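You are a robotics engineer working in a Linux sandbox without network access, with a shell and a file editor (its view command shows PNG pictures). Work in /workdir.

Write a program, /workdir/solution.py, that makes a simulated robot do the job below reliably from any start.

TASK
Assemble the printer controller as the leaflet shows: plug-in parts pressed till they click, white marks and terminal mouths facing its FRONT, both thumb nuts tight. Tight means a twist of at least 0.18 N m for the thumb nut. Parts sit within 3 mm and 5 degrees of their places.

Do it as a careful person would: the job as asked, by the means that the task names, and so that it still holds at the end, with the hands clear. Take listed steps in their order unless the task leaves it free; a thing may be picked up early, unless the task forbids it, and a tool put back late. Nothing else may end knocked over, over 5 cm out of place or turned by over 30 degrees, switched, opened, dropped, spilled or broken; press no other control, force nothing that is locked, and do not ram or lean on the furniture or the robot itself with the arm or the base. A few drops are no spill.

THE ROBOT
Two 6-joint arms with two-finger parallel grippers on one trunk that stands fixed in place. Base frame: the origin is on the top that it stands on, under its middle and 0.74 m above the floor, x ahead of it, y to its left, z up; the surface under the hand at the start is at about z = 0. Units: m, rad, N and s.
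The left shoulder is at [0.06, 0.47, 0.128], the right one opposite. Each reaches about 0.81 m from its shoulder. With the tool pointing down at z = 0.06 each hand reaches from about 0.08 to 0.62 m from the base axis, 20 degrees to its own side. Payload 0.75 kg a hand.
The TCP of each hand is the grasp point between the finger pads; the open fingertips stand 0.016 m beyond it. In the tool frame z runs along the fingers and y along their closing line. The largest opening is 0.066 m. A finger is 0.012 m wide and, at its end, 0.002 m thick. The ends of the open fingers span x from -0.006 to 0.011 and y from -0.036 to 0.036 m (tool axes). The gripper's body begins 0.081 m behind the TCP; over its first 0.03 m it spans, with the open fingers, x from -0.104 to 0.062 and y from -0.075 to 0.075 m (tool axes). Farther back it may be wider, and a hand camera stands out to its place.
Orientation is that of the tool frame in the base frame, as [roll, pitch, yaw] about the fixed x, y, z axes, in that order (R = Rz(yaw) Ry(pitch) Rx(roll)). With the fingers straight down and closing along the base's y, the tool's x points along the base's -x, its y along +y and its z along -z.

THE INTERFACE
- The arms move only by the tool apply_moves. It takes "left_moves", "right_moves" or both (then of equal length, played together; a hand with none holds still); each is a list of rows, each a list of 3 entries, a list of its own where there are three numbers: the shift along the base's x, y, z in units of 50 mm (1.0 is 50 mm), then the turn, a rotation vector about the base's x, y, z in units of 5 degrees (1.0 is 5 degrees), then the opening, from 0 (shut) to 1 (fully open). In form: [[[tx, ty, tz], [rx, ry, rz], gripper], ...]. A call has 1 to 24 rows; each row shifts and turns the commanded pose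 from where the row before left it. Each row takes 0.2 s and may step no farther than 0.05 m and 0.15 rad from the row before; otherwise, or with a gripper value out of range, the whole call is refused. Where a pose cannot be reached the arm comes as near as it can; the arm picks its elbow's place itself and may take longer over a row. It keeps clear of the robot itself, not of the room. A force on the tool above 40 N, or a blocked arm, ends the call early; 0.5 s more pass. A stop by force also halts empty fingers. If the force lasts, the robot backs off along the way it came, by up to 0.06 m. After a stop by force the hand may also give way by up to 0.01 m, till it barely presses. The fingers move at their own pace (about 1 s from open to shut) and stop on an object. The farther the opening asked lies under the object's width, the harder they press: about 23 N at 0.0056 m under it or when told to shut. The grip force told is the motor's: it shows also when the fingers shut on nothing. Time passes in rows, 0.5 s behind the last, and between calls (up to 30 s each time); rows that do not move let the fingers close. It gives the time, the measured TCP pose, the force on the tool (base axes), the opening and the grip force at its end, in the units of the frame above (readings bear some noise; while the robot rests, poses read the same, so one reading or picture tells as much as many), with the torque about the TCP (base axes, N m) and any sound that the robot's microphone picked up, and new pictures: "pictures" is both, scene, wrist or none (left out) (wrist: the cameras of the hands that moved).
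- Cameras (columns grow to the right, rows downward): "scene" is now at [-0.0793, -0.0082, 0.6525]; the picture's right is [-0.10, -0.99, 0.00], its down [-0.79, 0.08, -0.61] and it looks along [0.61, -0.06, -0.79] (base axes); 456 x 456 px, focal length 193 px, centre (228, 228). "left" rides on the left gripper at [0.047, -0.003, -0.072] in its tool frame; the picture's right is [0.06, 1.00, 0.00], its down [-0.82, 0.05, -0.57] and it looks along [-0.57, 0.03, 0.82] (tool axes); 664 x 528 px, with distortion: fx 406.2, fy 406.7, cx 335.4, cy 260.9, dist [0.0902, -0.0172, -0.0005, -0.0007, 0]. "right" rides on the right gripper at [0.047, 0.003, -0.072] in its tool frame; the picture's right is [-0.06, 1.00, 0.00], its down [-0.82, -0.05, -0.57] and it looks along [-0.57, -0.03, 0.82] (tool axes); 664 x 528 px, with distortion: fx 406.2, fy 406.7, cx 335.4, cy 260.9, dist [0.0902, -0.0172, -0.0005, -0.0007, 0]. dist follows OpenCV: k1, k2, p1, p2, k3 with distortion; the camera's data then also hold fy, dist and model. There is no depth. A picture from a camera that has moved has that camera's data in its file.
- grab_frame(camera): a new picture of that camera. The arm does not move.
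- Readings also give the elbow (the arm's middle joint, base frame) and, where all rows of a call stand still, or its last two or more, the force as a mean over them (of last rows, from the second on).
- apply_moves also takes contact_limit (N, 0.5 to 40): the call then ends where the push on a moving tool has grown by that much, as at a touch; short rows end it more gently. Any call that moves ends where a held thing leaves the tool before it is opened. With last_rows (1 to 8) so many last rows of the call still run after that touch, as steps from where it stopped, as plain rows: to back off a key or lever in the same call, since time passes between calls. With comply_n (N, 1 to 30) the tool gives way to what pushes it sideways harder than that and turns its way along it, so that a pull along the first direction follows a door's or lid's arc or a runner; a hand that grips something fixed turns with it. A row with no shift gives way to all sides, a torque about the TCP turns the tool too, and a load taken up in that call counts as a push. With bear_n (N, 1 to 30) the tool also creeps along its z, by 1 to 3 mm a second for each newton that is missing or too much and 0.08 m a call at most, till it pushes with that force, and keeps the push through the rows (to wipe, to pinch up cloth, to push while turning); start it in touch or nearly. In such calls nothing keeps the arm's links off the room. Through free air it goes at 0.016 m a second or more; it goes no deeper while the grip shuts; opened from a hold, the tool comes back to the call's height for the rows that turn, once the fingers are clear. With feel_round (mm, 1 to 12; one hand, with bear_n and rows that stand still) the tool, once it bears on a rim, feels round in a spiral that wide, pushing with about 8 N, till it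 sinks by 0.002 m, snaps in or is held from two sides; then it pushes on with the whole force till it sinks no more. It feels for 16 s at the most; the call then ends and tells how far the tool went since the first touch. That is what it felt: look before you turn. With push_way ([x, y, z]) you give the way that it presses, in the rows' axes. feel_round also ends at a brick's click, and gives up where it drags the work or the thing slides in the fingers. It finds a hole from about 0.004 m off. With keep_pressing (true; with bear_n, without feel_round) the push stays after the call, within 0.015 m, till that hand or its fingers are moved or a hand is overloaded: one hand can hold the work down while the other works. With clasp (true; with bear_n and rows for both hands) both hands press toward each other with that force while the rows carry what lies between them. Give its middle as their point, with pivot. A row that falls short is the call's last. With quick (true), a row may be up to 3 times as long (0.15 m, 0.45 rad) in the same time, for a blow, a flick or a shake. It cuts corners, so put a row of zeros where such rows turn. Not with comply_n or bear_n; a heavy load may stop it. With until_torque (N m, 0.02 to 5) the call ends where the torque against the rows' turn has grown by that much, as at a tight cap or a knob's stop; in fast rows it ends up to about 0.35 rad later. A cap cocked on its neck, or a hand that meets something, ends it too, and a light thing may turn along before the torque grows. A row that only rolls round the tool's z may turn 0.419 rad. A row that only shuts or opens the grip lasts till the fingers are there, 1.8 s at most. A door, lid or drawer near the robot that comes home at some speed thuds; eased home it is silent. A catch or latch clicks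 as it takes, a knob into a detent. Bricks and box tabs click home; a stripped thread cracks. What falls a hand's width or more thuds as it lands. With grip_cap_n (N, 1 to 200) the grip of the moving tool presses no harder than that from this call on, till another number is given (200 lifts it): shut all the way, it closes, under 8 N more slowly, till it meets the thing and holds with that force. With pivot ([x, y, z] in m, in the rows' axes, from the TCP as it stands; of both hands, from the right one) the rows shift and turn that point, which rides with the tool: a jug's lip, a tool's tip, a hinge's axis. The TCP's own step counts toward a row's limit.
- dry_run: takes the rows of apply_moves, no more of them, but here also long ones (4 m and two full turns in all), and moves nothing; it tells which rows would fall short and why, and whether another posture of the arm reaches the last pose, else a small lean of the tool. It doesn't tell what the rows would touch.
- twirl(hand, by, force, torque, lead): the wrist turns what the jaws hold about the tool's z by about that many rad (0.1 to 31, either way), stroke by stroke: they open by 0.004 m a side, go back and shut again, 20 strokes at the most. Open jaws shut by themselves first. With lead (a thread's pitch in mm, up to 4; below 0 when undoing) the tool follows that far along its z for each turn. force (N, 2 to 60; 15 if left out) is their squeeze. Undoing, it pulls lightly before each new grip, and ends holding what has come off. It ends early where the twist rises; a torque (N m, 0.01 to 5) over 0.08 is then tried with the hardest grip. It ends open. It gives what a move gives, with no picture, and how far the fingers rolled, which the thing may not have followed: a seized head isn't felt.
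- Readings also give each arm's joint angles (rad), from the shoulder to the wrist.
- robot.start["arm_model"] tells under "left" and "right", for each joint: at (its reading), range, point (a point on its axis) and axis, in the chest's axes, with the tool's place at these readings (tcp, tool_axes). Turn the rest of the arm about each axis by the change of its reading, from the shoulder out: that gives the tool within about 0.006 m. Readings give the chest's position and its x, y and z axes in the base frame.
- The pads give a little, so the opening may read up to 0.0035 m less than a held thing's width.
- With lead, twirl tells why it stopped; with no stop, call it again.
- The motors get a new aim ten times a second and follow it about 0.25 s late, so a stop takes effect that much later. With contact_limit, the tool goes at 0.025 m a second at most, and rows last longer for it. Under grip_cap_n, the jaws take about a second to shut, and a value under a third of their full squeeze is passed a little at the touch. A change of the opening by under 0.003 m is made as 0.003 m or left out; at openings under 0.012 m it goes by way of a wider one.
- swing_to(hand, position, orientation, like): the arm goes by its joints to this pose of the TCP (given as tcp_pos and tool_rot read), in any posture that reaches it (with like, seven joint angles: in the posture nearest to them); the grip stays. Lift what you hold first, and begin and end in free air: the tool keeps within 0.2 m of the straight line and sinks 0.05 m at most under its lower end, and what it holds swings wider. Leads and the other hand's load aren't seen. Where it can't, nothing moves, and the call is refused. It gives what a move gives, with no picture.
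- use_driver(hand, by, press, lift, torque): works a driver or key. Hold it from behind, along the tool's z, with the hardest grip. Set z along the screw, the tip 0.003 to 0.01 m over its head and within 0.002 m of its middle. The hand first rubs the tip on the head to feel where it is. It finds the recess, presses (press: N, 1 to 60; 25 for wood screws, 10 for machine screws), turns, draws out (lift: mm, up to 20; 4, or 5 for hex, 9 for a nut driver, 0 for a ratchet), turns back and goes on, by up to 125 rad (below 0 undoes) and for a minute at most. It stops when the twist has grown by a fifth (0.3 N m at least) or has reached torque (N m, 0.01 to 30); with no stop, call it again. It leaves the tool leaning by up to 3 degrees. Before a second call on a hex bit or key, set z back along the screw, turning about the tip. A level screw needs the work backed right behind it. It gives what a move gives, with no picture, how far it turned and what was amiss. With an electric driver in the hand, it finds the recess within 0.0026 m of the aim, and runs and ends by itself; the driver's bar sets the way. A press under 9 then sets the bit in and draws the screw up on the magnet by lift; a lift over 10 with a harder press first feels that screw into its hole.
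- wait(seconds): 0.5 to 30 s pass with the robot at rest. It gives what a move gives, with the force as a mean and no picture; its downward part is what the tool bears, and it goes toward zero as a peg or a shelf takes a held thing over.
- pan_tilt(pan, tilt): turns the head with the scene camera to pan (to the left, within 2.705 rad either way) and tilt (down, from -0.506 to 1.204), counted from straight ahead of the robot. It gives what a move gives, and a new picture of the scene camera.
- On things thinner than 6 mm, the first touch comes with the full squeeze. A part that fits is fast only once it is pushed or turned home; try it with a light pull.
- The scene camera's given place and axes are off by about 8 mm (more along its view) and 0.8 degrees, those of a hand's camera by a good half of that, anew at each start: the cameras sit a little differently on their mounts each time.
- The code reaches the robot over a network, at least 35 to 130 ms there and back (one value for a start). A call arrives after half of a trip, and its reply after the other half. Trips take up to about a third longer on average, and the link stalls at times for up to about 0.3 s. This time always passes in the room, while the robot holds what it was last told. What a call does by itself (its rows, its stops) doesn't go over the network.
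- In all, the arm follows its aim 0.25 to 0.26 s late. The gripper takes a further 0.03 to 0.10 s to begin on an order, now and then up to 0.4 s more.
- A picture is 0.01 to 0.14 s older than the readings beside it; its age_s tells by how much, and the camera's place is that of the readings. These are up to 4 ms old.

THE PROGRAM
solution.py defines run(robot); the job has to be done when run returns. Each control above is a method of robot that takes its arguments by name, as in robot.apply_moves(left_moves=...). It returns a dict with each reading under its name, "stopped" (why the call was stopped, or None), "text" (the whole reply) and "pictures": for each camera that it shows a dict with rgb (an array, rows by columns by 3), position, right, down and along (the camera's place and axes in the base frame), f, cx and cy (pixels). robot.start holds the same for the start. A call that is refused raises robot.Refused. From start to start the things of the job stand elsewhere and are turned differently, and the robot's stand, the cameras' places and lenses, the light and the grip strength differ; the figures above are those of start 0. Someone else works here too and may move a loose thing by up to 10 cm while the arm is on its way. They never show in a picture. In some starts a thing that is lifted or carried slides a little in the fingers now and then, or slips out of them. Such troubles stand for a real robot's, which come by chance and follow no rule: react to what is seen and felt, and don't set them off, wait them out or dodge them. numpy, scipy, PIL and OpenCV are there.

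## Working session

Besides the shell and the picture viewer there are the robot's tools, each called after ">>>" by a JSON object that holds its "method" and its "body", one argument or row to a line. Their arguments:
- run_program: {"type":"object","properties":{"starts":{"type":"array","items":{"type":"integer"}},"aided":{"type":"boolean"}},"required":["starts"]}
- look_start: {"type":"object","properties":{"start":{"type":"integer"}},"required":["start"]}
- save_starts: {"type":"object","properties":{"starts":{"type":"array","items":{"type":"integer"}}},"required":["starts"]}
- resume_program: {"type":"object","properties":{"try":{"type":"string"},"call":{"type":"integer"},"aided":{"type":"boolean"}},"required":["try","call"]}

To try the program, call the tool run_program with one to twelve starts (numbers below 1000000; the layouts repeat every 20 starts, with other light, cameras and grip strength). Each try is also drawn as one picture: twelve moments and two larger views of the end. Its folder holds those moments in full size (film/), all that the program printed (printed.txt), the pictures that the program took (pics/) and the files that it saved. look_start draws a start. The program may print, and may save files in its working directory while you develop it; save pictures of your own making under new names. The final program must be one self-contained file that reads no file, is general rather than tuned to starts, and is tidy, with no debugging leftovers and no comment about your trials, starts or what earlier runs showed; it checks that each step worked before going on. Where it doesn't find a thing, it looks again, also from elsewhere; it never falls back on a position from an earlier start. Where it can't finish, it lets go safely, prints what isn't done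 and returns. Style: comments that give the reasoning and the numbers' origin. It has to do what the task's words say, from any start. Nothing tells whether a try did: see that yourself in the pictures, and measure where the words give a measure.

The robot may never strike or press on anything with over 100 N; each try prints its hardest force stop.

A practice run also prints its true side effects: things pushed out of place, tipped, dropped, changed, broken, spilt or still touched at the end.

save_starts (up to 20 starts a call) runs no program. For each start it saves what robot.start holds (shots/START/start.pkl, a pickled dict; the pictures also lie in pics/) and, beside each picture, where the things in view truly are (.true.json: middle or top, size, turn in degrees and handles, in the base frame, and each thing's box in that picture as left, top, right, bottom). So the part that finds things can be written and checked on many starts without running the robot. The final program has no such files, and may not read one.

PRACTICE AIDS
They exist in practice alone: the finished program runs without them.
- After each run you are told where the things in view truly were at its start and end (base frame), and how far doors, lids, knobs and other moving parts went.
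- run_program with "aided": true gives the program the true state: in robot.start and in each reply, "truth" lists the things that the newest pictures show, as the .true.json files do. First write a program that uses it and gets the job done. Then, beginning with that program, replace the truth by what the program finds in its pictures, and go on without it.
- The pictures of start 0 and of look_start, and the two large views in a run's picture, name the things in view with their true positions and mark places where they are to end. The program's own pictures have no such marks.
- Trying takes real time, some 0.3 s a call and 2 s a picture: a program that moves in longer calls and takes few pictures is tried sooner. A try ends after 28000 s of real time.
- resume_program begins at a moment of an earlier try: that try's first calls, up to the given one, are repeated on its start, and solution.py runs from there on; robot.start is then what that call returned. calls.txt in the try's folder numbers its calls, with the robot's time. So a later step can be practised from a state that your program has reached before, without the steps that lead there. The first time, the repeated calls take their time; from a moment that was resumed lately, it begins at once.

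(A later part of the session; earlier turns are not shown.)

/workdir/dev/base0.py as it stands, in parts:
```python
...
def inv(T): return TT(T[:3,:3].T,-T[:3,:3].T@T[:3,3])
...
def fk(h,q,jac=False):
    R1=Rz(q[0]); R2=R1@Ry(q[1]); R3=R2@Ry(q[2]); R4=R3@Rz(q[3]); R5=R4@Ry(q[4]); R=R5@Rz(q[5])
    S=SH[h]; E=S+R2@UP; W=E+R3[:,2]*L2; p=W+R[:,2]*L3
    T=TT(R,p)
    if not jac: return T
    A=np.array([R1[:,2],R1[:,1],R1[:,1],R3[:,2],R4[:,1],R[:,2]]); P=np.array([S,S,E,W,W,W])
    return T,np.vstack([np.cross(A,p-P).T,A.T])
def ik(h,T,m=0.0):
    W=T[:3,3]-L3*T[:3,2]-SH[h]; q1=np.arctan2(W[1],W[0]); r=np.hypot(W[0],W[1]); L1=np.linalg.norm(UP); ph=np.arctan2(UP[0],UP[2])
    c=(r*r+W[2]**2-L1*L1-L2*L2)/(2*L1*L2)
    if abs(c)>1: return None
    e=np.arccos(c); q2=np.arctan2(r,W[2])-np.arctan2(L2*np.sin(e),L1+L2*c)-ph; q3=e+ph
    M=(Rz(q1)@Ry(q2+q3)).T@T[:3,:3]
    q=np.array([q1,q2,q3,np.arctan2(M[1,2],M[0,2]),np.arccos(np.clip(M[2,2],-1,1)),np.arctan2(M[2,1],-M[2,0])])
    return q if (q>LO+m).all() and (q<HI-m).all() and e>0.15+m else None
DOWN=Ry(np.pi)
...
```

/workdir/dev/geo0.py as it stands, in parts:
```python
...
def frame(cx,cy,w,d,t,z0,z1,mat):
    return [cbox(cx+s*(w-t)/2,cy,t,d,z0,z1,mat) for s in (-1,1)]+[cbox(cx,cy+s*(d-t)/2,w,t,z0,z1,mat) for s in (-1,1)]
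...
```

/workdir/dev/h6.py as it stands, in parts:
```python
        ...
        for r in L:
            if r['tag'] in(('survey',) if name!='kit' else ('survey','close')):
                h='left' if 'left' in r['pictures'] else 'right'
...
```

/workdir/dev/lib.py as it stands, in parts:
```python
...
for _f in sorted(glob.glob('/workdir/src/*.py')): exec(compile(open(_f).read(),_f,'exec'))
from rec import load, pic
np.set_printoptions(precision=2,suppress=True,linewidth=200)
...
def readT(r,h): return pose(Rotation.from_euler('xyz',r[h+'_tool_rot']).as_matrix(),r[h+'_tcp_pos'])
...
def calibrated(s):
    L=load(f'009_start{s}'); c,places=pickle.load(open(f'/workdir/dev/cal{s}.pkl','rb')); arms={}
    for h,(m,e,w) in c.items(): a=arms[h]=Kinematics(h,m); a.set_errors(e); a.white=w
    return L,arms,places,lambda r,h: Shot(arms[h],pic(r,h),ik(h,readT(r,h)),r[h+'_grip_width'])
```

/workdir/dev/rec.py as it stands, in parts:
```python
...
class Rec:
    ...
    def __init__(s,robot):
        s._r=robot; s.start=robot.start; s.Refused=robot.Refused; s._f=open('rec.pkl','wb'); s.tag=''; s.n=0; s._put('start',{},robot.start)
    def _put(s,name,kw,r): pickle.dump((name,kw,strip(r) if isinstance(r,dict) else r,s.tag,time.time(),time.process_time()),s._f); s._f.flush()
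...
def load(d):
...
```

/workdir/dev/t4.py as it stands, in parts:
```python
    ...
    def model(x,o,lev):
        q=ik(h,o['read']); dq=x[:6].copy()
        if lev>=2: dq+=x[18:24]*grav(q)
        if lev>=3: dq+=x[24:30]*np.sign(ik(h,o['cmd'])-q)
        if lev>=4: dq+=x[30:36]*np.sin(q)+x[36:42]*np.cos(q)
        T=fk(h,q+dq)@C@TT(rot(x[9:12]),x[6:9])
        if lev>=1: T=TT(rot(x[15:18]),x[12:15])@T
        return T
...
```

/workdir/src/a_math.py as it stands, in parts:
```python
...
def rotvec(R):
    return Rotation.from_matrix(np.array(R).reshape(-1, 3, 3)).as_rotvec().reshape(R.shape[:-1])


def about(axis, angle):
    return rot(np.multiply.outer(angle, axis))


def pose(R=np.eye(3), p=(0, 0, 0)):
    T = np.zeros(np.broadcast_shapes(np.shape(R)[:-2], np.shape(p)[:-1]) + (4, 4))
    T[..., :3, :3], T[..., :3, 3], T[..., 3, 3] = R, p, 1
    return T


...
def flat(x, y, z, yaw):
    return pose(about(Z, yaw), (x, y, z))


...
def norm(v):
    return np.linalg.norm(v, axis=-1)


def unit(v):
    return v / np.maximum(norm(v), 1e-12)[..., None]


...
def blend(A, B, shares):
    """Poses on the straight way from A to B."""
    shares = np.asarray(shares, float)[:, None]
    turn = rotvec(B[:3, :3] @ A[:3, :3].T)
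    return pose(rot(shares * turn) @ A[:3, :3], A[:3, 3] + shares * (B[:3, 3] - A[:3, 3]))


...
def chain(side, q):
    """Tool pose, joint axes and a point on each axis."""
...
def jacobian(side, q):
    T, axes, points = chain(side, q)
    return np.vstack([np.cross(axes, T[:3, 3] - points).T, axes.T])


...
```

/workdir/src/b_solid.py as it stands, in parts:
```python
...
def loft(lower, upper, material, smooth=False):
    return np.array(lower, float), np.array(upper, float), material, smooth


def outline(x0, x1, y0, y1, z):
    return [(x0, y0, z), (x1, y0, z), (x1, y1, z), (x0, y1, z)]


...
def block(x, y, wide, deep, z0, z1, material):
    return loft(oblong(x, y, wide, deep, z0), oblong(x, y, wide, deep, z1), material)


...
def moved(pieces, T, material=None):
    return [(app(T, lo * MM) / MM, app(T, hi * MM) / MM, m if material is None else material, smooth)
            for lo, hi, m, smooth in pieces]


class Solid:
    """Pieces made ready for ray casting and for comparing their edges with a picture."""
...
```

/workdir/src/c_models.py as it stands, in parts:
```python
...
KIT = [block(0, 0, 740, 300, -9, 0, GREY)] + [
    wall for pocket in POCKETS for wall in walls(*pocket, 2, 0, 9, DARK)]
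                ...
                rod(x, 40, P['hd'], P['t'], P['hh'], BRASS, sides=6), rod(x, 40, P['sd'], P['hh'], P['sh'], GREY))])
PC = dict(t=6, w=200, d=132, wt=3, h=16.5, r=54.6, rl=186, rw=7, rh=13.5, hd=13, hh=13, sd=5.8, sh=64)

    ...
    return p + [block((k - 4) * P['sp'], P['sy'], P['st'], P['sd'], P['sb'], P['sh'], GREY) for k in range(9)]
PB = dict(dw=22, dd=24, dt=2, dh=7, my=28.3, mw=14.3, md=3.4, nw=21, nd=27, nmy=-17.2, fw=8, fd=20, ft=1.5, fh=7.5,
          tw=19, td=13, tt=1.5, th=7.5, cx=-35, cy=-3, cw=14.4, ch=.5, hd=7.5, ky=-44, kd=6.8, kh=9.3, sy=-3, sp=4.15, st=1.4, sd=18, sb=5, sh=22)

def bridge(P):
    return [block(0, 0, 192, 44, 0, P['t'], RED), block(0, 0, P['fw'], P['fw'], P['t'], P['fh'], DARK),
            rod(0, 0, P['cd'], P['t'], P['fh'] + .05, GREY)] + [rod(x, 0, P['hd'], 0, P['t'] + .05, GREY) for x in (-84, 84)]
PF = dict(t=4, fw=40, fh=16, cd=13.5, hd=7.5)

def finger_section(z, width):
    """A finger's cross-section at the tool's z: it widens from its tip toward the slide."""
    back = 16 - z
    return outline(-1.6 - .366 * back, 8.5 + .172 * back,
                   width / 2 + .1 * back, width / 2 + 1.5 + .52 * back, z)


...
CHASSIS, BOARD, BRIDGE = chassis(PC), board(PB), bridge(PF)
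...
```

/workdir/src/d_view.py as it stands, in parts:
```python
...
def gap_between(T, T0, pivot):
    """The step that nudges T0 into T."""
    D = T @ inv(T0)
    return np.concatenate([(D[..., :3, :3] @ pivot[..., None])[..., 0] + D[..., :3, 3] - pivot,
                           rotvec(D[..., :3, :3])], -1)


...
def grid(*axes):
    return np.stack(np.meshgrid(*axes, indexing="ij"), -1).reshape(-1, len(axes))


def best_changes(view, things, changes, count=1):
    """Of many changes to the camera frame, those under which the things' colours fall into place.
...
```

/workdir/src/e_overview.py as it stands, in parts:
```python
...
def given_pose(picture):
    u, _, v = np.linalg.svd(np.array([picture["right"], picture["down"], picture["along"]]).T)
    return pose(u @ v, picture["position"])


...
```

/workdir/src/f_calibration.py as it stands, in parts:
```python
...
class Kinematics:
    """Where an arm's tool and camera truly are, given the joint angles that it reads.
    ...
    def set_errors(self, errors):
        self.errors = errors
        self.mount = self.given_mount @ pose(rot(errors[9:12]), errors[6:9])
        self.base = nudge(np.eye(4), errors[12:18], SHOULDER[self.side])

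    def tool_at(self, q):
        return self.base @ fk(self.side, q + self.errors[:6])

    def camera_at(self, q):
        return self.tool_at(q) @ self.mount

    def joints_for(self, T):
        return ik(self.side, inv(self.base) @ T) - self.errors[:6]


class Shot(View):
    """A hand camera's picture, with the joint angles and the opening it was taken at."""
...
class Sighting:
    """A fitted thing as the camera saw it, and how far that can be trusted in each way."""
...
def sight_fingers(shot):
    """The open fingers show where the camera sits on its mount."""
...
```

```bash
cd /workdir/dev; sed -i "s/if r\['tag'\] in(('survey',) if name!='kit' else ('survey','close')):/if r['pictures'] and r['tag'] in(('survey',) if name!='kit' else ('survey','close')):/" h6.py; python - <<'E'
s=open('/workdir/src/c_models.py').read()
a=s.index("PB = dict("); b=s.index("\n\n\ndef bridge")
s=s[:a]+"PB = dict(dw=22, dd=23.8, dt=2, dh=7, my=28.3, mw=14.4, md=3.6, nw=20.8, nd=26.8, nmy=-17, fw=8.2, fd=20, ft=1.8, fh=7.5,\n tw=19.2, td=13.1, tt=1.8, th=7.5, cx=-35, cy=-3, cw=14.4, ch=.6, hd=7.3, ky=-44, kd=7, kh=9, sy=-3.1, sp=4.3, st=1.8, sd=17.8, sb=4.6, sh=22)"+s[b:]
s=s.replace("PC = dict(t=6, w=200, d=132, wt=3, h=16.5, r=54.6, rl=186, rw=7, rh=13.5, hd=13, hh=13, sd=5.8, sh=64)","PC = dict(t=6, w=200, d=132.3, wt=3.3, h=16.5, r=54.6, rl=186, rw=7.2, rh=13, hd=13.1, hh=13, sd=5.6, sh=64)")
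open('/workdir/src/c_models.py','w').write(s)
E
cat > h7.py <<'E'
from lib import *
for s in map(int,sys.argv[1:]):
    L,arms,places,mk=calibrated(s); tr={}
    for r in L[:12]:
        for t in r.get('truth',[]): tr.setdefault(t['name'],t)
    c=lambda n,z: flat(*tr[n]['centre'][:2],z,tr[n]['yaw']*DEG)
    B=c('main board',.021); K=B@pose(p=[.25,.063,-.012])
    S=Solid(moved(KIT,K)+moved(BOARD,B)+moved(BRIDGE,K@pose(p=[-.25,.0845,.010]))+moved(CHASSIS,c('controller chassis',.009)),2.5); out=[]
    G=places['kit']@inv(K); prev={}
    for r in L:
        for h in arms:
            if h+'_tcp_pos' not in r: continue
            q=ik(h,readT(r,h)); 
            if h in prev and abs(q-prev[h][0]).max()>.01: prev[h]=(q,q-prev[h][0])
            prev.setdefault(h,(q,0*q))
            if h in r['pictures'] and r['tag'] in('survey','close') :
                v=mk(r,h); v.T=inv(G)@v.T; sw=np.arange(-2,2.1,.33)*DEG; ch=[np.eye(4)]+best_changes(v,[(S,np.eye(4))],pose(rot(grid(sw,sw,sw[::2]))),2)
                f=max([Fit(S,[v],v.T@k@inv(v.T),(8,5,3,2,2),(.005,.02),app(v.T,[0,0,.2])) for k in ch],key=lambda f:f.merit)
                x=Sighting('all',v,f); x.arm=h; x.agreed=f.agreed; x.count=f.count; x.dq=prev[h][1]; x.force=r[h+'_wrist_force']; x.torque=r[h+'_ft_torque']; x.n=r['n']; x.tag=r['tag']; out.append(x.__dict__)
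    for h in arms:
        x,ag=sight_fingers(mk([r for r in L if r['tag']=='fingers' and h in r['pictures']][0],h)); x.arm=h; x.agreed=ag; x.count=999; out.append(x.__dict__)
    pickle.dump(out,open(f'/tmp/sight{s}.pkl','wb')); print(s,np.array([x['agreed'] for x in out]).round(1)[:40],flush=True)
E
(python h6.py kibr > /tmp/o1 2>&1;python h7.py 2 4 5 6 8 >> /tmp/o1 2>&1) & python h7.py 10 13 16 18 19 > /tmp/o2 2>&1; wait; cat /tmp/o1 /tmp/o2
```

```text
kit 44
dx=154.62(0.08), dp=46.29(0.02), dy=30.18(0.05), dw=23.37(0.03), dd=25.41(0.03), nx=174.70(0.07), ny=-35.24(0.06), nw=22.37(0.09), nd=28.41(0.12), fx=250.21(0.06), fp=55.33(0.05), fw=9.30(0.05), fd=21.43(0.07), tx=164.64(0.08), tp=50.34(0.03), ty=-100.64(0.04), tw=20.40(0.05), td=14.31(0.05), t=2.37(0.02), h=9.12(0.04)
agreed [0.61 0.92 0.82 0.81 0.82 0.8  0.75 0.68 0.79 0.65 0.76 0.78 0.73 0.77 0.88 0.82 0.72 0.76 0.77 0.68 0.74 0.72 0.84 0.69 0.9  0.68 0.76 0.75 0.82 0.68]
bridge 40
t=2.84(0.07), fw=39.84(0.06), fh=15.00(0.08), cd=13.54(0.11), hd=7.36(0.13)
agreed [0.92 0.85 0.75 0.9  0.72 0.91 0.8  0.73 0.93 0.98 0.73 1.   0.87 0.87 0.72 0.87 0.94 0.77 0.91 0.77 0.71 0.96 0.75 0.82 0.93 0.78 0.96 0.71 0.91 0.77]
2 [0.8 0.8 0.7 0.8 0.7 0.7 0.7 0.7 0.6 0.8 0.5 0.7 0.7 0.9 0.7 0.6 0.7 0.6 0.7 0.7 0.7 0.7 0.7 0.7 0.7 0.7 0.7 0.6 0.8 0.7 0.7 0.7 0.8 0.8 0.7 0.6 0.7 0.5 0.6 0.6]
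4 [0.8 0.7 0.7 0.8 0.6 0.7 0.8 0.7 0.5 0.5 0.7 0.7 0.7 0.7 0.7 0.6 0.7 0.7 0.7 0.8 0.6 0.5 0.7 0.6 0.8 0.7 0.7 0.7 0.7 0.5 0.7 0.8 0.5 0.6 0.5 0.6 0.6 0.6 0.6 0.8]
5 [0.8 0.8 0.8 0.8 0.8 0.7 0.6 0.8 0.5 0.7 0.6 0.7 0.6 1.  0.6 0.5 0.7 0.7 0.6 0.8 0.7 0.8 0.7 0.6 0.7 0.6 0.8 0.6 0.6 0.6 0.7 0.7 0.7 0.6 0.7 0.6 0.8 0.8 0.7 0.6]
6 [0.8 0.8 0.8 0.8 0.8 0.7 0.6 0.8 0.7 0.7 0.5 0.7 0.6 0.1 1.  0.6 0.7 0.7 0.6 0.8 0.7 0.  1.  0.8 0.6 0.6 0.7 0.6 0.7 0.7 0.7 0.7 0.7 0.8 0.7 0.8 0.7 0.6 0.7 0.7]
8 [0.8 0.8 0.8 0.8 0.8 0.7 0.7 0.7 0.7 0.7 0.6 0.7 0.9 0.9 0.7 0.6 0.7 0.6 0.7 0.7 0.7 0.7 0.8 0.6 0.8 0.8 0.7 0.9 0.7 0.6 0.7 0.7 0.6 0.7 0.6 0.7 0.6 0.6 0.7 0.6]
10 [0.8 0.8 0.7 0.8 0.7 0.7 0.7 0.8 0.6 0.7 0.6 0.7 0.6 0.  1.  0.6 0.7 0.7 0.7 0.8 0.7 0.7 0.5 0.6 0.7 0.6 0.7 0.6 0.6 0.6 0.7 0.6 0.7 0.8 0.8 0.7 0.7 0.7 0.7 0.8]
13 [0.7 0.8 0.8 0.8 0.7 0.6 0.7 0.8 0.7 0.7 0.7 0.7 0.6 0.6 0.7 0.6 0.8 0.7 0.7 0.7 0.7 0.  0.  0.7 0.6 0.7 0.7 0.6 0.7 0.7 0.6 0.7 0.7 0.7 0.7 0.6 0.7 0.6 0.5 0.6]
16 [0.8 0.7 0.8 0.8 0.8 0.7 0.7 0.7 0.7 0.7 0.6 0.7 0.6 0.8 0.8 0.6 0.7 0.7 0.7 0.7 0.7 0.7 0.6 0.7 0.7 0.7 0.6 0.7 0.6 0.7 0.7 0.7 0.7 0.6 0.7 0.7 0.7 0.7 0.6 0.6]
18 [0.8 0.8 0.7 0.8 0.8 0.6 0.7 0.8 0.7 0.7 0.6 0.7 0.5 0.  0.9 0.6 0.7 0.7 0.7 0.8 0.7 0.8 0.7 0.9 0.6 0.6 0.7 0.6 0.7 0.6 0.7 0.8 0.7 0.7 0.8 0.7 0.6 0.8 0.7 0.6]
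19 [0.8 0.8 0.8 0.8 0.7 0.7 0.7 0.7 0.6 0.6 0.5 0.7 0.5 1.  0.6 0.6 0.7 0.6 0.6 0.7 0.7 0.6 0.7 0.7 0.7 0.6 0.7 0.7 0.7 0.7 0.7 0.7 0.7 0.7 0.7 0.8 0.7 0.7 0.8 0.7]
```

```bash
cd /workdir/dev; cat > h8.py <<'E'
from lib import *
def grav(h,q):
    T,ax,pt=chain(h,q); ms=[(1.,(pt[...,1,:]+pt[...,2,:])/2,2),(.8,(pt[...,2,:]+pt[...,3,:])/2,3),(1.,pt[...,3,:]+.09*T[...,:3,2],6)]
    return sum(m*np.sum(np.cross(c[...,None,:]-pt,-9.8*Z)*ax,-1)*(np.arange(6)<n) for m,c,n in ms)
def run(s,h,model,show=False):
    X_=[x for x in pickle.load(open(f'/tmp/sight{s}.pkl','rb')) if x['arm']==h and x['agreed']>.55 and x['count']>300]
    fg=X_[-1]; X_=X_[:-1]; c,_=pickle.load(open(f'cal{s}.pkl','rb')); a=Kinematics(h,c[h][0])
    q,M,pv,sc,dq=[np.array([x[k] for x in X_]) for k in('q','M','pivot','scale','dq')]; tau=grav(h,q)
    F={'':[],'gain':[q-q.mean(0)],'sin':[np.sin(q),np.cos(q)],'sin2':[np.sin(q),np.cos(q),np.sin(2*q),np.cos(2*q)],'dir':[np.sign(dq)],'tau':[tau-tau.mean(0)],'play':[np.tanh(tau/.05)]}
    F=[f for k in model.split('+') for f in F[k]]; F=np.array(F).reshape(-1,len(q),6)
    def f(z,raw=False):
        a.set_errors(z[:18]*a.SPREAD); e=(F*z[18:].reshape(-1,1,6)).sum(0)*DEG
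        D=inv(a.camera_at(q+e))@inv(M); gap=np.c_[np.einsum("nij,nj->ni", D[:, :3, :3], pv) + D[:, :3, 3] - pv, rotvec(D[:, :3, :3])]
        m=np.einsum('nij,nj->ni',sc,gap); D=inv(a.mount)@inv(fg['M']); mf=fg['scale']@np.r_[app(D,fg['pivot'])-fg['pivot'],rotvec(D[:3,:3])]
        if raw: return norm(m)
        sz=(m**2).sum(1,keepdims=True)/100+1e-9
        return np.r_[z,mf,(m*np.sqrt(np.log1p(sz)/sz)).ravel()]
    z=least_squares(f,np.r_[c[h][1]/a.SPREAD,np.zeros(6*len(F))],method='lm',ftol=1e-5).x
    if show: print('   ',(z[:6]*a.SPREAD[:6]/DEG).round(1),z[6:18].round(1),z[18:].round(2))
    return np.percentile(f(z,True),[50,85]).round(1)
if __name__=='__main__':
  for s in (2,4,5,6,8,10,13,16,18,19):
    print(s,*['%s %s'%(m,run(s,'right',m)) for m in('','gain','sin','dir','tau','play')])
E
python h8.py
```

```text
2  [3.8 6.5] gain [4. 6.] sin [3.9 5.9] dir [3.8 6.8] tau [3.9 6.1] play [3.8 6.5]
4  [ 6.8 11.6] gain [ 6.4 11.4] sin [ 6.7 10.6] dir [5.1 9.4] tau [ 6.4 11.3] play [ 6.8 11.9]
5  [6.4 8.8] gain [5.6 8.2] sin [5.6 8. ] dir [5. 8.] tau [5.8 8.1] play [6.4 9. ]
6  [4. 7.] gain [3.5 6.3] sin [3.4 6.1] dir [4.1 6.9] tau [3.7 6.4] play [4. 7.]
8  [3.4 5.7] gain [3.3 5.5] sin [3.1 5.5] dir [3.3 5.4] tau [3.2 5.7] play [3.2 5.7]
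10  [3.7 4.5] gain [3.4 4.6] sin [3.3 4.4] dir [3.7 4.4] tau [3.5 4.5] play [3.7 4.4]
13  [3.4 6. ] gain [3.4 6.1] sin [3.4 6.1] dir [3.3 5.9] tau [3.4 6.1] play [3.5 6. ]
16  [4.  5.5] gain [3.9 5.3] sin [3.7 5.2] dir [3.9 5.3] tau [3.8 5.2] play [3.9 5.5]
18  [3.8 6.3] gain [3.7 5.8] sin [3.7 5.4] dir [3.9 6. ] tau [3.6 5.8] play [3.8 6.3]
19  [3.8 6.8] gain [3.8 6.4] sin [3.8 5.6] dir [3.6 6.6] tau [3.8 6.3] play [3.7 6.5]
```

```bash
cd /workdir/dev; cat > h9.py <<'E'
from h8 import *
for s,h in ((5,'right'),):
    X_=[x for x in pickle.load(open(f'/tmp/sight{s}.pkl','rb')) if x['arm']==h and x['agreed']>.6 and x['count']>500]
    fg=X_[-1]; X_=X_[:-1]; c,_=pickle.load(open(f'cal{s}.pkl','rb')); a=Kinematics(h,c[h][0]); a.set_errors(c[h][1]); a.mount=inv(fg['M']); a.base=np.eye(4)
    for x in X_[:36]:
        Tt=inv(x['M'])@inv(a.mount); qt=ik(h,Tt); print(x['n'],x['q'].round(1),((qt-x['q'])/DEG).round(2),x['dq'].round(1),x['count'])
E
python h9.py
```

```text
32 [ 0.4 -0.1  1.9 -0.2  1.4 -0.5] [ 0.13  0.41 -0.68  0.04  1.1   2.24] [-0.2 -0.4  0.4 -0.1 -0.7 -0.5] 567
34 [ 0.4  0.1  1.8  0.2  1.5 -1.2] [-0.28  0.83 -1.16 -0.1   1.27  1.56] [-0.5 -0.4  0.6  0.7 -0.3 -0.4] 4011
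35 [ 1.  -0.3  2.1 -0.3  1.6 -1.4] [-1.55  0.77 -1.28  0.73  1.17  0.33] [ 0.6 -0.4  0.3 -0.5  0.1 -0.1] 574
39 [1.1 0.  1.8 0.3 1.4 0.2] [-0.34  0.19 -0.86  0.21  1.98  1.94] [ 0.  -0.3  0.4  0.4 -0.7  0.7] 2022
40 [1.  0.3 1.3 0.1 1.6 0.9] [ 0.21 -0.64  1.04 -0.24 -0.33  1.32] [-0.1  0.3 -0.5 -0.2  0.2  0.7] 1869
41 [ 0.9  0.2  1.7 -0.1  1.   0.1] [ 0.24 -0.26  1.14 -0.59 -1.13  2.34] [-0.1 -0.2  0.4 -0.3 -0.6 -0.7] 862
42 [ 1.   0.6  1.  -0.2  1.3 -0.6] [-0.35 -0.98  1.31 -0.05  0.15  2.13] [ 0.1  0.4 -0.7 -0.1  0.3 -0.7] 2121
43 [ 1.2  0.3  1.4 -0.   1.3  0.2] [ 0.08  0.1   0.05 -0.69  0.21  1.85] [ 0.2 -0.2  0.4  0.1 -0.   0.8] 2825
46 [ 0.8  0.2  2.   0.1  1.7 -0. ] [ 0.08  0.5  -0.81  0.08  1.42  2.2 ] [-0.7  0.3 -0.3  0.1  0.2 -0.7] 709
47 [ 0.9 -0.5  2.5  0.   1.1  0.2] [-0.67  0.94 -0.85  0.18  1.01  1.17] [ 0.1 -0.7  0.6 -0.1 -0.6  0.2] 1942
49 [ 0.7 -0.5  2.5 -0.1  1.3 -0.2] [-0.94  0.77 -0.56  0.36  0.57  1.37] [ 0.5 -0.4  0.2 -0.4 -0.2 -0.7] 1053
50 [ 0.1 -0.1  2.2  0.   1.4 -0.9] [-0.05  0.02 -0.21  0.27  0.55  1.68] [-0.6  0.4 -0.3  0.1  0.1 -0.7] 966
51 [ 0.4 -0.5  2.5 -0.3  0.9 -1.6] [-0.63  0.87 -1.17  0.53  1.47  0.92] [ 0.2 -0.4  0.4 -0.3 -0.5 -0.7] 739
52 [ 0.1 -0.2  2.2  0.2  1.1 -0.9] [-0.31  0.25 -0.35  0.39  0.56  1.43] [-0.2  0.3 -0.3  0.4  0.2  0.8] 1356
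53 [ 0.3 -0.1  2.2 -0.   1.2 -0.2] [-0.27  0.12 -0.3   0.45  0.41  1.77] [ 0.2  0.  -0.1 -0.2  0.1  0.6] 667
56 [0.3 0.1 2.  0.6 1.2 1.5] [ 0.34  0.3  -1.01 -1.15  0.72  2.65] [-0.1  0.2 -0.1  0.7  0.2  0.3] 932
57 [ 0.8  0.1  2.  -0.   1.1  2.1] [-0.36  0.74 -0.86  0.19  1.35  1.75] [ 0.5 -0.1 -0.  -0.7 -0.1  0.6] 801
60 [ 0.6  0.3  1.6 -0.   1.2  2.6] [ 0.08  0.55 -0.93 -0.61  1.25  1.58] [ 0.   0.1 -0.1  0.1 -0.   0.7] 654
61 [0.2 0.2 2.  0.7 0.8 2.4] [ 0.06  0.57 -1.1  -0.89  1.17  2.14] [-0.3 -0.2  0.4  0.7 -0.4 -0.2] 913
62 [0.8 0.5 1.3 0.  1.  3. ] [-0.73 -0.34  0.47  1.02  0.58  1.1 ] [ 0.6  0.4 -0.7 -0.6  0.2  0.6] 696
64 [ 0.9  0.8  0.7 -0.   1.3  2.8] [ 0.16 -0.23  0.19 -0.46  0.11  1.97] [ 0.1  0.3 -0.6 -0.3  0.5  0.1] 1025
65 [0.8 0.6 1.2 0.2 0.9 2.1] [-0.1   1.01 -2.6  -0.42  2.45  2.53] [-0.1 -0.2  0.5  0.3 -0.4 -0.6] 659
68 [0.6 0.2 1.9 0.5 1.2 1.5] [-0.34  0.65 -1.16 -0.05  1.42  1.71] [-0.1 -0.3  0.4  0.1 -0.4  0.7] 1090
69 [0.6 0.4 1.6 0.4 1.6 0.7] [-0.55 -0.31  0.11  0.45  0.19  1.18] [ 0.1  0.2 -0.3 -0.2  0.4 -0.8] 1299
```

```bash
cd /workdir/dev; cat > h9.py <<'E'
from h8 import *
from plot import *
for s in (2,4,5,6,8):
    for h in ('right','left'): print(s,h,run(s,h,'dir',True))
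E
cat plot.py; python h9.py; grep -n "def goq" -A14 base0.py
```

```text
import numpy as np,cv2
def plot(series,w=500,h=300,title='',xs=None):
    im=np.full((h,w,3),255,np.uint8); ys=np.concatenate([np.asarray(s) for s in series]); lo,hi=np.nanmin(ys),np.nanmax(ys); hi=max(hi,lo+1e-9)
    cols=[(0,0,0),(220,0,0),(0,150,0),(0,0,220),(200,120,0),(150,0,150)]
    for s,c in zip(series,cols):
        x=np.arange(len(s)) if xs is None else np.asarray(xs); P=np.c_[(x-x.min())/(x.max()-x.min())*(w-20)+10,h-15-(np.asarray(s)-lo)/(hi-lo)*(h-30)].astype(np.int32)
        cv2.polylines(im,[P],False,c,1,cv2.LINE_AA)
        for p in P: cv2.circle(im,tuple(map(int,p)),1,c,-1)
    cv2.putText(im,'%s %.3g..%.3g'%(title,lo,hi),(5,12),0,.45,(0,0,0),1); return im
    [ 0.6 -0.4  0.1 -1.  -0.6  1.5] [-0.3  1.3  0.3 -0.4 -0.2  0.1  0.4 -0.  -0.5 -0.9 -0.4  0.1] [ 0.    0.03  0.02 -0.    0.02 -0.02]
2 right [3.8 6.8]
    [ 0.8 -0.6  0.  -1.4 -3.6  3.4] [ 0.  -0.2 -1.1  0.2 -0.4  0.2 -2.6 -0.4 -0.8 -0.4  0.2  0.2] [-0.01 -0.09 -0.03 -0.08  0.   -0.2 ]
2 left [4.4 6.2]
    [ 1.1  0.1 -0.3 -4.  -0.8  3.7] [-0.8 -0.5 -2.2  0.3 -1.   1.2 -0.8  0.5 -0.8 -1.3 -1.   0.2] [-0.13 -0.02 -0.07 -0.25 -0.16 -0.33]
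4 right [5.1 9.4]
    [-0.4  0.1  0.3  1.   0.5 -2.7] [ 0.6  0.1 -1.8 -1.4  0.   0.4  0.4 -0.3  0.1  0.1 -0.7 -0.1] [-0.12 -0.29 -0.57 -0.21 -0.26 -0.07]
4 left [ 8.6 10.6]
    [-0.1  0.1 -0.1  0.2  0.8  1.8] [ 1.  -0.3  0.8 -0.1 -0.7 -0.1  0.4 -0.1 -0.4 -0.  -0.7 -0. ] [-0.04 -0.11 -0.11 -0.17 -0.09 -0.07]
5 right [5. 8.]
    [-1.   0.1  0.3  3.3 -1.2  0.5] [-0.3  0.7  1.   0.7 -0.3  0.4 -0.6 -0.6  0.2  0.4 -1.  -0.2] [-0.1  -0.34 -0.58 -0.21 -0.35 -0.18]
5 left [4.5 6.8]
    [-0.4 -0.5  0.1  1.3 -1.  -1.6] [ 0.9 -0.4 -0.3 -0.5 -0.3  0.2 -0.4 -0.2  0.  -0.2  0.6 -0.1] [ 0.01 -0.04 -0.03 -0.   -0.02 -0.01]
6 right [4.1 6.9]
    [-1.2  0.1 -0.3  4.4  1.6  3. ] [-0.4 -0.7  1.1 -0.7  0.7 -0.   0.6 -0.7 -0.5  1.7 -1.1 -0.2] [ 0.01 -0.09 -0.11 -0.06 -0.11 -0.08]
6 left [2.3 4.2]
    [-0.2 -0.1 -0.4  0.5 -0.1  0.7] [-0.9  0.9  1.1 -0.3 -0.8 -1.  -0.3 -0.2 -0.2 -0.1  0.3 -0. ] [ 0.   -0.01  0.03 -0.04  0.01 -0.06]
8 right [3.3 5.4]
    [-0.8  0.  -0.4  2.7  1.6 -0.5] [-0.2 -1.4 -1.3  0.   0.4  0.3  0.4 -0.4 -0.4  0.6 -0.5 -0.1] [ 0.03 -0.05 -0.07 -0.04 -0.05 -0.11]
8 left [2.3 3.6]
59:    def goq(s,h,T,**kw):
60-        q1=ik(h,T); q0=ik(h,s.cmd[h])
61-        if q1 is None: print('unreachable',h,T[:3,3]); return None
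62-        for n in range(1,200):
63-            Ts=[s.cmd[h]]+[fk(h,q0+(q1-q0)*k/n) for k in range(1,n+1)]
64-            if all(np.linalg.norm(a[:3,3]-b[:3,3])<.049 and np.linalg.norm(rv(a[:3,:3]@b[:3,:3].T))<.148 for a,b in zip(Ts,Ts[1:])): break
65-        return s.path(h,Ts[1:],**kw)
66-    def lookT(s,h,target,dist,yaw,tilt,roll=0):
67-        R=Rz(np.radians(yaw))@Rx(np.radians(roll))@Ry(np.radians(-tilt))@DOWN
68-        C=s.t2c[h]; Rc=R@C[:3,:3]
69-        d=Rc@np.array([0,-0.1,1.]); d/=np.linalg.norm(d)
70-        return TT(R,np.array(target)-dist*d-R@C[:3,3])
71-    def save(s,name='log.pkl'):
72-        pickle.dump([s.robot.start]+s.log,open(name,'wb'))
```

```bash
cd /workdir/dev; cat > h3.py <<'E'
from lib import *
for s in (2,4,5,6,8,10,13,16,18,19):
    L=load(f'009_start{s}')
    print(s,[np.percentile([r['pictures'][h].get('age_s',0) for r in L[1:] if h in r['pictures']],[0,50,100]) for h in('left','right')])
print(L[30].keys(),L[30]['text'])
E
python h3.py | cut -c1-2500
```

```text
2 [array([0.01, 0.03, 0.04]), array([0.01, 0.03, 0.05])]
4 [array([0.11, 0.13, 0.14]), array([0.11, 0.13, 0.14])]
5 [array([0.1 , 0.11, 0.13]), array([0.1 , 0.11, 0.12])]
6 [array([0.02, 0.03, 0.05]), array([0.02, 0.03, 0.05])]
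8 [array([0.02, 0.04, 0.05]), array([0.02, 0.04, 0.06])]
10 [array([0.02, 0.03, 0.04]), array([0.02, 0.04, 0.05])]
13 [array([0.01, 0.03, 0.04]), array([0.01, 0.03, 0.05])]
16 [array([0.03, 0.04, 0.05]), array([0.02, 0.04, 0.06])]
18 [array([0.02, 0.03, 0.04]), array([0.01, 0.03, 0.04])]
19 [array([0.02, 0.04, 0.05]), array([0.02, 0.03, 0.05])]
dict_keys(['stopped', 'text', 'clock', 'left_tcp_pos', 'left_tool_rot', 'left_wrist_force', 'left_ft_torque', 'left_grip_width', 'left_grasp_force', 'left_joint angles', 'left_elbow', 'right_tcp_pos', 'right_tool_rot', 'right_wrist_force', 'right_ft_torque', 'right_grip_width', 'right_grasp_force', 'right_joint angles', 'right_elbow', "right joints allow a turn about the tool's z of", 'chest position', 'chest axes', 'head pan, tilt', 'truth', 'pictures', 'call', 'kw', 'tag', 'real', 'cpu', 'n', 'dir']) clock: 45.6
left_tcp_pos: [0.3, 0.4697, 0.2561]
left_tool_rot: [-3.124, -0.009, 3.138]
left_wrist_force: [4.2, -0.2, 1.9]
left_ft_torque: [-0.11, 0.13, -0.01]
left_grip_width: 0.0661
left_grasp_force: 0.1
left_joint angles: [-0.014, -0.384, 0.0, 1.864, 0.017, 1.672, -0.016]
left_elbow: [0.0031, 0.469, 0.4289]
right_tcp_pos: [0.2968, -0.4025, 0.199]
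right_tool_rot: [-3.136, -0.016, -3.14]
right_wrist_force: [1.6, 0.2, -3.2]
right_ft_torque: [0.01, 0.2, -0.04]
right_grip_width: 0.0661
right_grasp_force: 0.0
right_joint angles: [0.278, -0.356, 0.0, 2.032, 0.0, 1.484, 0.274]
right_elbow: [0.013, -0.4831, 0.4299]
right joints allow a turn about the tool's z of: [2.793, -3.316]
chest position: [-0.0001, 0.0001, 0.1281]
chest axes: [[1.0, 0.0, 0.0], [0.0, 1.0, 0.0], [0.0, 0.0, 1.0]]
head pan, tilt: [0.0, 1.049]
```

```bash
cd /workdir
cd dev; cat > k1.py <<'E'
from lib import *
for s in (2,4,6,8,10,13,16,19):
    L=load(f'009_start{s}'); h='right'; cmd=pose(DOWN,np.array(L[0][h+'_tcp_pos'])+[0,0,.005]); D=[]; qp=ik(h,cmd)
    for r in L[1:]:
        rows=r['kw'].get(h+'_moves')
        if rows is None or 'refused' in r: continue
        for t,w,g in rows: cmd=pose(rot(np.array(w)*5*DEG)@cmd[:3,:3],cmd[:3,3]+np.array(t)*.05)
        q=ik(h,readT(r,h)); qc=ik(h,cmd); tau=jacobian(h,q).T@np.r_[r[h+'_wrist_force'],r[h+'_ft_torque']]
        D.append((qc-q,tau,qc-qp,q)); qp=qc
        if r['stopped']: break
    e,tau,dq,q=np.array(D).transpose(1,0,2); out=[]
    for j in range(6):
        m=abs(dq[:,j])>.05; A=np.c_[np.sign(dq[m,j]),dq[m,j],np.ones(m.sum())]; c=np.linalg.lstsq(A,e[m,j],rcond=None)[0]; c2=np.linalg.lstsq(A,tau[m,j],rcond=None)[0]
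        out.append('%4.1f %4.1f %5.1f sd%.1f k%4.0f|'%(*(c*1e3),(e[m,j]-A@c).std()*1e3,c2[0]/c[0]))
    print(s,*out)
E
python k1.py
```

```text
2  2.6 -1.1   0.8 sd3.3 k -99| 10.2  0.2  -9.4 sd6.8 k  16|  9.4  3.4  -8.6 sd5.8 k-248|  2.5 11.4  -3.6 sd4.0 k -24|  1.9 12.2  -1.9 sd5.1 k 468|  2.8 -0.2   3.5 sd5.6 k  -3|
4  0.9  3.9   0.1 sd3.4 k -60| 11.7 -2.5 -10.3 sd6.4 k  -0|  6.9  8.5 -10.2 sd5.5 k-306|  3.8  6.2  -2.5 sd3.3 k -37|  4.8  6.4   0.0 sd3.6 k  71|  3.4  1.0   4.0 sd4.8 k   3|
6  1.6  5.3  -0.5 sd2.8 k-241| 11.4 -2.2 -11.4 sd6.5 k   5|  7.1  6.8  -9.7 sd4.0 k-317|  3.6  6.3   0.9 sd3.4 k -41|  7.2 -0.5   3.3 sd3.1 k  45|  3.7  1.4   2.6 sd4.0 k  -2|
8  2.4 -2.4   0.1 sd3.0 k -22| 12.3 -6.7  -8.6 sd6.2 k  13| 13.8 -9.0 -11.9 sd5.5 k-187|  1.7  8.4  -0.6 sd3.0 k  11|  2.5  8.0   0.4 sd4.3 k 188|  4.0 -1.1   6.3 sd4.2 k  -2|
10  1.1  1.5  -1.4 sd2.7 k-126|  8.3  4.6  -8.5 sd4.7 k  -2|  6.4 10.1  -9.3 sd4.3 k-327|  2.9  7.1   3.3 sd4.0 k -33|  3.6  5.4   1.1 sd4.0 k -19|  1.9  2.3  -0.6 sd4.7 k  10|
13  1.6  0.6   0.2 sd2.2 k -38| 11.6 -2.2 -10.2 sd6.2 k  12|  7.1 11.7 -13.3 sd3.2 k-367|  3.0  7.7  -0.3 sd2.2 k -20|  4.0  8.7   5.3 sd3.0 k  -9|  4.9 -0.5   1.2 sd3.2 k  -3|
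16  1.2  4.5   0.6 sd3.8 k-166| 10.6 -4.2 -12.2 sd8.1 k  -4| 11.9 -8.8  -1.9 sd8.6 k-175| -1.3 21.0  -2.7 sd5.1 k  48|  6.8 -0.9  -3.8 sd7.7 k -15|  2.3  3.4   6.7 sd6.2 k  -2|
19  2.7  4.4   0.8 sd4.0 k-114|  9.3  0.2 -11.4 sd6.4 k -15|  6.7  3.6  -3.0 sd5.4 k-302|  0.0 19.0  -4.1 sd5.5 k-7557|  2.8  6.1  -3.8 sd4.8 k 142|  5.4 -0.6   4.2 sd7.0 k  -2|
```

```bash
cd /workdir; cat > src/g_room.py <<'E'


# -------------------------------------------------------------- obstacles

def skin(pieces, step):
    """Points (m) about step mm apart along the pieces' edges and over their faces."""
    points = []
    for lo, hi, _, _ in pieces:
        for share in np.linspace(0, 1, int(norm(hi - lo).max() / step) + 2):
            ring = lo + share * (hi - lo)
            rings = [ring]
            if share in (0, 1):
                middle = ring.mean(0)
                rings = [middle + s * (ring - middle)
                         for s in np.linspace(1, 0, int(np.ptp(ring, axis=0)[:2].min() / 2 / step) + 1, endpoint=False)]
            for ring in rings:
                for a, b in zip(ring, np.roll(ring, -1, 0)):
                    points.append(np.linspace(a, b, int(norm(b - a) / step) + 1, endpoint=False))
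    return np.vstack(points) * MM


FINGER_SKIN = np.vstack([
    skin([loft(finger_section(0, 0), finger_section(16, 0), DARK)], 3),
    skin([loft(finger_section(-30, 0), finger_section(-3, 0), DARK)], 6),
    skin([loft(outline(-30, 28, 5, 30, -62), outline(-19, 27, 4, 28, -33), DARK)], 9)])
# The slide, the camera, the block opposite it and the wrist.
PALM_SKIN = skin([block(-3.5, 0, 63, 150, -95, -62, DARK), block(45, 0, 34, 30, -92, -68, DARK),
                  block(-76, 0, 82, 52, -135, -88, DARK), rod(0, 0, 84, -235, -95, DARK, sides=8)], 18)


def hand_skin(width):
    finger = FINGER_SKIN + [0, width / 2, 0]
    return np.vstack([finger, finger * [1, -1, 1], PALM_SKIN])


# The head's pole and the arms' feet and first links.
ROBOT = [rod(0, 0, 70, 0, 700, DARK), rod(0, 0, 110, 0, 40, DARK)] + [
    piece for y in (-470, 470) for piece in (rod(60, y, 245, 0, 25, DARK), rod(60, y, 150, 0, 190, DARK))]


class Room:
    """A map of how high things stand, in cells of 1 mm, to keep the hands clear of them."""
    CORNER, SHAPE = np.array([-.2, -.7]), (1050, 1400)
    MARGINS = (1, 2, 4, 8, 16, 32)      # mm

    def __init__(self, things, base=None):
        self.heights = np.zeros(self.SHAPE, np.float32) if base is None else base.heights.copy()
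        self.grown = {}
        for pieces, T in things:
            for lo, hi, _, _ in pieces:
                lo, hi = app(T, lo * MM), app(T, hi * MM)
                # A long slanting piece is drawn in slices, lest all of it count as high as its top.
                slices = np.linspace(0, 1, int(norm((hi - lo).mean(0)[:2]) / .004) + 2)
                for a, b in zip(slices, slices[1:]):
                    self.draw(np.vstack([lo + a * (hi - lo), lo + b * (hi - lo)]))

    def draw(self, corners):
        cells = (corners[:, :2] - self.CORNER) / MM
        first = np.maximum(cells.min(0).astype(int), 0)
        last = np.maximum(cells.max(0).astype(int) + 2, 0)
        patch = self.heights[first[0]:last[0], first[1]:last[1]]
        if patch.size:
            mask = np.zeros(patch.shape, np.uint8)
            cv2.fillConvexPoly(mask, cv2.convexHull(np.int32(np.round(cells - first)[:, ::-1])), 1)
            np.maximum(patch, mask * np.float32(corners[:, 2].max()), out=patch)

    def height(self, points, margin=0):
        """The highest top within margin mm of each point."""
        if margin not in self.grown:
            shape = cv2.MORPH_ELLIPSE if margin < 10 else cv2.MORPH_RECT
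            self.grown[margin] = cv2.dilate(self.heights, cv2.getStructuringElement(shape, (2 * margin + 1,) * 2))
        cells = np.clip((points[..., :2] - self.CORNER) / MM + .5, 0, np.array(self.SHAPE) - 1).astype(int)
        return self.grown[margin][cells[..., 0], cells[..., 1]]

    def clear(self, points, margin, above=None):
        """Whether all points of each set keep margin mm beside things and above mm over them."""
        return (points[..., 2] - self.height(points, margin)).min(-1) >= (margin if above is None else above) * MM

    def in_sight(self, eyes, points):
        """Whether nothing stands between each eye and each point, the last 15 mm left out."""
        way = unit(eyes[:, None] - points)
        steps = np.array([.015, .022, .03, .04, .05, .065, .08, .1])[:, None]
        line = points[:, None] + way[:, :, None] * steps
        return (line[..., 2] > self.height(line)).all(-1)
E
cat > src/h_arm.py <<'E'


# ------------------------------------------------------------------- arms

class Trouble(Exception):
    """A step did not work; it may be tried again."""


def read_pose(reply, side):
    return pose(Rotation.from_euler("xyz", reply[side + "_tool_rot"]).as_matrix(), reply[side + "_tcp_pos"])


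def usable(q, spare=0.):
    """Within the joints' ranges and away from the straight elbow and the straight wrist."""
    low, high = Q_MIN + .08 + spare, Q_MAX - .08 - spare
    low[2], low[3], high[3], low[4] = .5 + spare, -1.9, 1.9, .3 + spare
    return ((q > low) & (q < high)).all(-1)


class Arm(Kinematics):
    """One arm, moved joint by joint.

    Each joint is a spring with friction: it stays where it is until its command
    leads it by more than its band. So the commands run one band ahead of the
    wanted path, and slack tracks how far each command now leads its joint.
    """
    FINE = .0007        # rad; smaller corrections are lost in the readings' rounding
    OPEN = .066

    def __init__(self, robot, side):
        super().__init__(side, inv(read_pose(robot.start, side)) @ given_pose(robot.start["pictures"][side]))
        self.robot, self.band, self.slack = robot, np.array([2.7, 8.5, 9.7, 6.6, 6, 6]) * 1e-3, np.zeros(6)
        self.opening, self.load = self.OPEN, np.zeros((0, 3))
        self.note(robot.start)

    def note(self, reply):
        self.reply, self.q = reply, ik(self.side, read_pose(reply, self.side))
        self.width = reply[self.side + "_grip_width"]
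        return reply

    @property
    def tool(self):
        return self.tool_at(self.q)

    def skin(self):
        """Points on the hand and on what it holds, in the tool frame."""
        return np.vstack([hand_skin(max(self.width, self.opening)), self.load])

    def send(self, aims, rest=0, **options):
        """Command these joint angles, one a row; rest rows stand still after them."""
        poses = [fk(self.side, self.q + self.slack)]
        for T in fk(self.side, np.array(aims)):
            gap = gap_between(T, poses[-1], poses[-1][:3, 3])
            parts = int(max(norm(gap[:3]) / .048, norm(gap[3:]) / .145)) + 1
            poses += list(blend(poses[-1], T, np.arange(1, parts + 1) / parts))
        poses += poses[-1:] * rest
        rows = [[((B[:3, 3] - A[:3, 3]) / .05).tolist(), (rotvec(B[:3, :3] @ A[:3, :3].T) / (5 * DEG)).tolist(),
                 float(self.opening / self.OPEN)] for A, B in zip(poses, poses[1:])]
        calls = np.array_split(np.arange(len(rows)), (len(rows) - 1) // 24 + 1)
        for call in calls:
            self.note(self.robot.apply_moves(**{self.side + "_moves": [rows[k] for k in call]}, **options))
            self.slack = aims[-1] - self.q
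            trace("send", side=self.side, aim=aims[-1], q=self.q, reply=self.reply["text"], stopped=self.reply["stopped"])  #dev
            if self.reply["stopped"]:
                self.slack = np.zeros(6)
                break
        return self.reply

    def aims_along(self, path):
        aims, slack, last = [], np.clip(self.slack, -self.band, self.band), self.q
        for q in path:
            moving = abs(q - last) > self.FINE
            slack, last = np.where(moving, np.sign(q - last) * self.band, slack), np.where(moving, q, last)
            aims.append(last + slack)
        return aims

    def follow(self, path, rest=1):
        """Go along a path of joint angles through free air."""
        if self.send(self.aims_along(path), rest)["stopped"]:
            raise Trouble(f"the {self.side} arm was stopped: {self.reply['stopped']}")
        self.slack = np.clip(self.slack, -self.band, self.band)

    def line_to(self, T, pace=.012):
        """Joint angles along the straight way to a tool pose, pace m to a row and slowing at the end."""
        gap = gap_between(T, self.tool, self.tool[:3, 3])
        rows = int(max(norm(gap[:3]) / pace, norm(gap[3:]) / (8 * pace)) * 1.3) + 1
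        return self.joints_for(blend(self.tool, T, np.sin(np.arange(1, rows + 1) / rows * np.pi / 2)))

    def slide_to(self, T, pace=.012, rest=1):
        self.follow(self.line_to(T, pace), rest)

    def miss(self, T, point):
        """How far (m) a point of the tool is from where it would be at T, a degree counting as 0.3 mm."""
        gap = gap_between(self.tool, T, app(T, point))
        return np.hypot(norm(gap[:3]), norm(gap[3:]) / DEG * .3 * MM)

    def settle(self, T, point=.012 * Z, within=.5 * MM, tries=6):
        """Correct the joints until the point of the tool is where T has it."""
        goal, extra = self.joints_for(T), np.zeros(6)
        for _ in range(tries):
            if self.miss(T, point) < within:
                break
            before, due = self.q, abs(goal - self.q) > self.FINE
            self.follow([goal + due * extra * np.sign(goal - self.q)])
            extra = np.where(due & (abs(self.q - before) < self.FINE / 2), extra + .001, 0)
        return self.miss(T, point)

    def set_opening(self, opening, **options):
        self.opening = min(opening, self.OPEN)
        return self.send([self.q + self.slack], **options)

    def look(self):
        reply = self.note(self.robot.grab_frame(camera=self.side))
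        return Shot(self, reply["pictures"][self.side], self.q, self.width)

    def route(self, room, goal, margin=16):
        """A clear path to these joint angles: the straight one, arched over things as far as needed."""
        skin = self.skin()
        ends = self.tool_at(np.array([self.q, goal]))
        way = self.tool_at(np.linspace(self.q, goal, 12))
        turn = norm(rotvec(way[1:, :3, :3] @ inv(way[:-1])[:, :3, :3])).sum()
        length = norm(np.diff(way[:, :3, 3], axis=0)).sum()
        for arch in (0, .08, .16, .25, .4, .6):
            rows = int(max((length + arch) / .03, turn / .11)) + 3
            t = np.linspace(0, 1, 3 * rows + 1)[1:, None]
            t = np.clip(t - np.sin(2 * np.pi * t) / (4 * np.pi), 0, 1)      # gentle start and stop
            lift = np.minimum(1, 2.5 * np.sin(np.pi * t)) * arch
            across = np.clip((t - .5) * (1 + .4 * (arch > 0)) + .5, 0, 1)
            path = self.q + across * (goal - self.q) + lift * [0, -1, 0, 0, 1, 0]
            path[:, 4] = np.minimum(path[:, 4], Q_MAX[4] - .08)
            tools = self.tool_at(path)
            # Close to either end the hand may be as near to things as it is there.
            away = np.min([norm(tools[:, :3, 3] - end[:3, 3]) for end in ends], 0) / MM
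            allowed = np.clip(2 ** np.floor(np.log2(away / 2 + 1)), 1, margin).astype(int)
            if all(room.clear(app(tools[allowed == m], skin), m).all() for m in set(allowed.tolist())):
                return path[2::3]
        return None

    def travel(self, room, goal, margin=16):
        path = self.route(room, goal, margin)
        if path is None:
            raise Trouble(f"no clear way for the {self.side} arm")
        self.follow(path, rest=2)

    def viewpoints(self, room, targets, distance, margin=16, seed=0):
        """Reachable, clear joint angles that show each target beyond the fingertips, and their cameras."""
        rng, n = np.random.default_rng(seed), len(targets)
        R = (about(Z, rng.uniform(-np.pi, np.pi, n)) @ about(X, rng.uniform(-20, 20, n) * DEG)
             @ about(Y, rng.uniform(-15, 35, n) * DEG) @ DOWN)
        ahead = app(self.mount, distance * unit(np.array([0, -.25, 1])))
        q = self.joints_for(pose(R, targets - R @ ahead))
        q = q[usable(q, .05)]
        q = q[room.clear(app(self.tool_at(q), self.skin()[::3]), margin, 1.5 * margin)]
        return q, self.camera_at(q)

    def effort(self, q):
        return abs((q - self.q) * [1.5, 1.5, 1, .7, .7, .5]).max(-1)
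E
cat > dev/mk.py <<'E'
"mk.py [exp.py]: solution.py = src + recording (+ experiment);  mk.py final: without the dev lines"
import glob,sys
s=''.join(open(f).read() for f in sorted(glob.glob('/workdir/src/*.py')))
if sys.argv[1:]==['final']: s=''.join(l for l in s.splitlines(True) if not l.rstrip().endswith('#dev'))
else:
    s="import os,sys; os.environ['OMP_NUM_THREADS']=os.environ['OPENBLAS_NUM_THREADS']='1'; sys.path.insert(0,'/workdir/dev')\nimport rec as _rec\ntrace=_rec.trace\n"+s
    for f in sys.argv[1:]: s+='\n\n'+open('/workdir/dev/'+f).read()
    s+='\n\n_run=run\ndef run(robot): cv2.setNumThreads(1); _run(_rec.Rec(robot))\n'
open('/workdir/solution.py','w').write(s); compile(s,'s','exec'); print(len(s.splitlines()),'lines')
E
cat >> dev/rec.py <<'E'
_t=None; live=[]
def trace(kind,**kw):
    global _t
    if not live: return
    if _t is None: _t=open('trace.pkl','wb')
    pickle.dump(dict(kw,kind=kind,n=live[0].n),_t); _t.flush()
def traces(d):
    d=d if os.path.isdir(d) else '/workdir/runs/'+d; out=[]
    with open(d+'/trace.pkl','rb') as f:
        while True:
            try: out.append(pickle.load(f))
            except Exception: return out
E
sed -i "s/s._r=robot; s.start=robot.start;/live.append(s); s._r=robot; s.start=robot.start;/" dev/rec.py; sed -i "s/^from rec import load, pic/from rec import load, pic, trace, traces/" dev/lib.py
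cd dev; python - <<'E'
from lib import *
print(FINGER_SKIN.shape,PALM_SKIN.shape)
L,arms,places,mk=calibrated(2); t=time.time()
room=Room([(ROBOT,np.eye(4)),(LEAFLET,places['kit']@pose(p=[0,.187,-.009]))]+[(LANDMARKS[n].pieces,T) for n,T in places.items()]); print(time.time()-t)
for m in (1,2,4,8,16,32): t=time.time(); room.height(np.zeros((1,3)),m); print(m,time.time()-t)
E
```

```text
(372, 3) (406, 3)
0.03498697280883789
1 0.015044212341308594
2 0.007150173187255859
4 0.012654304504394531
8 0.023471355438232422
16 0.007569789886474609
32 0.012443304061889648
```

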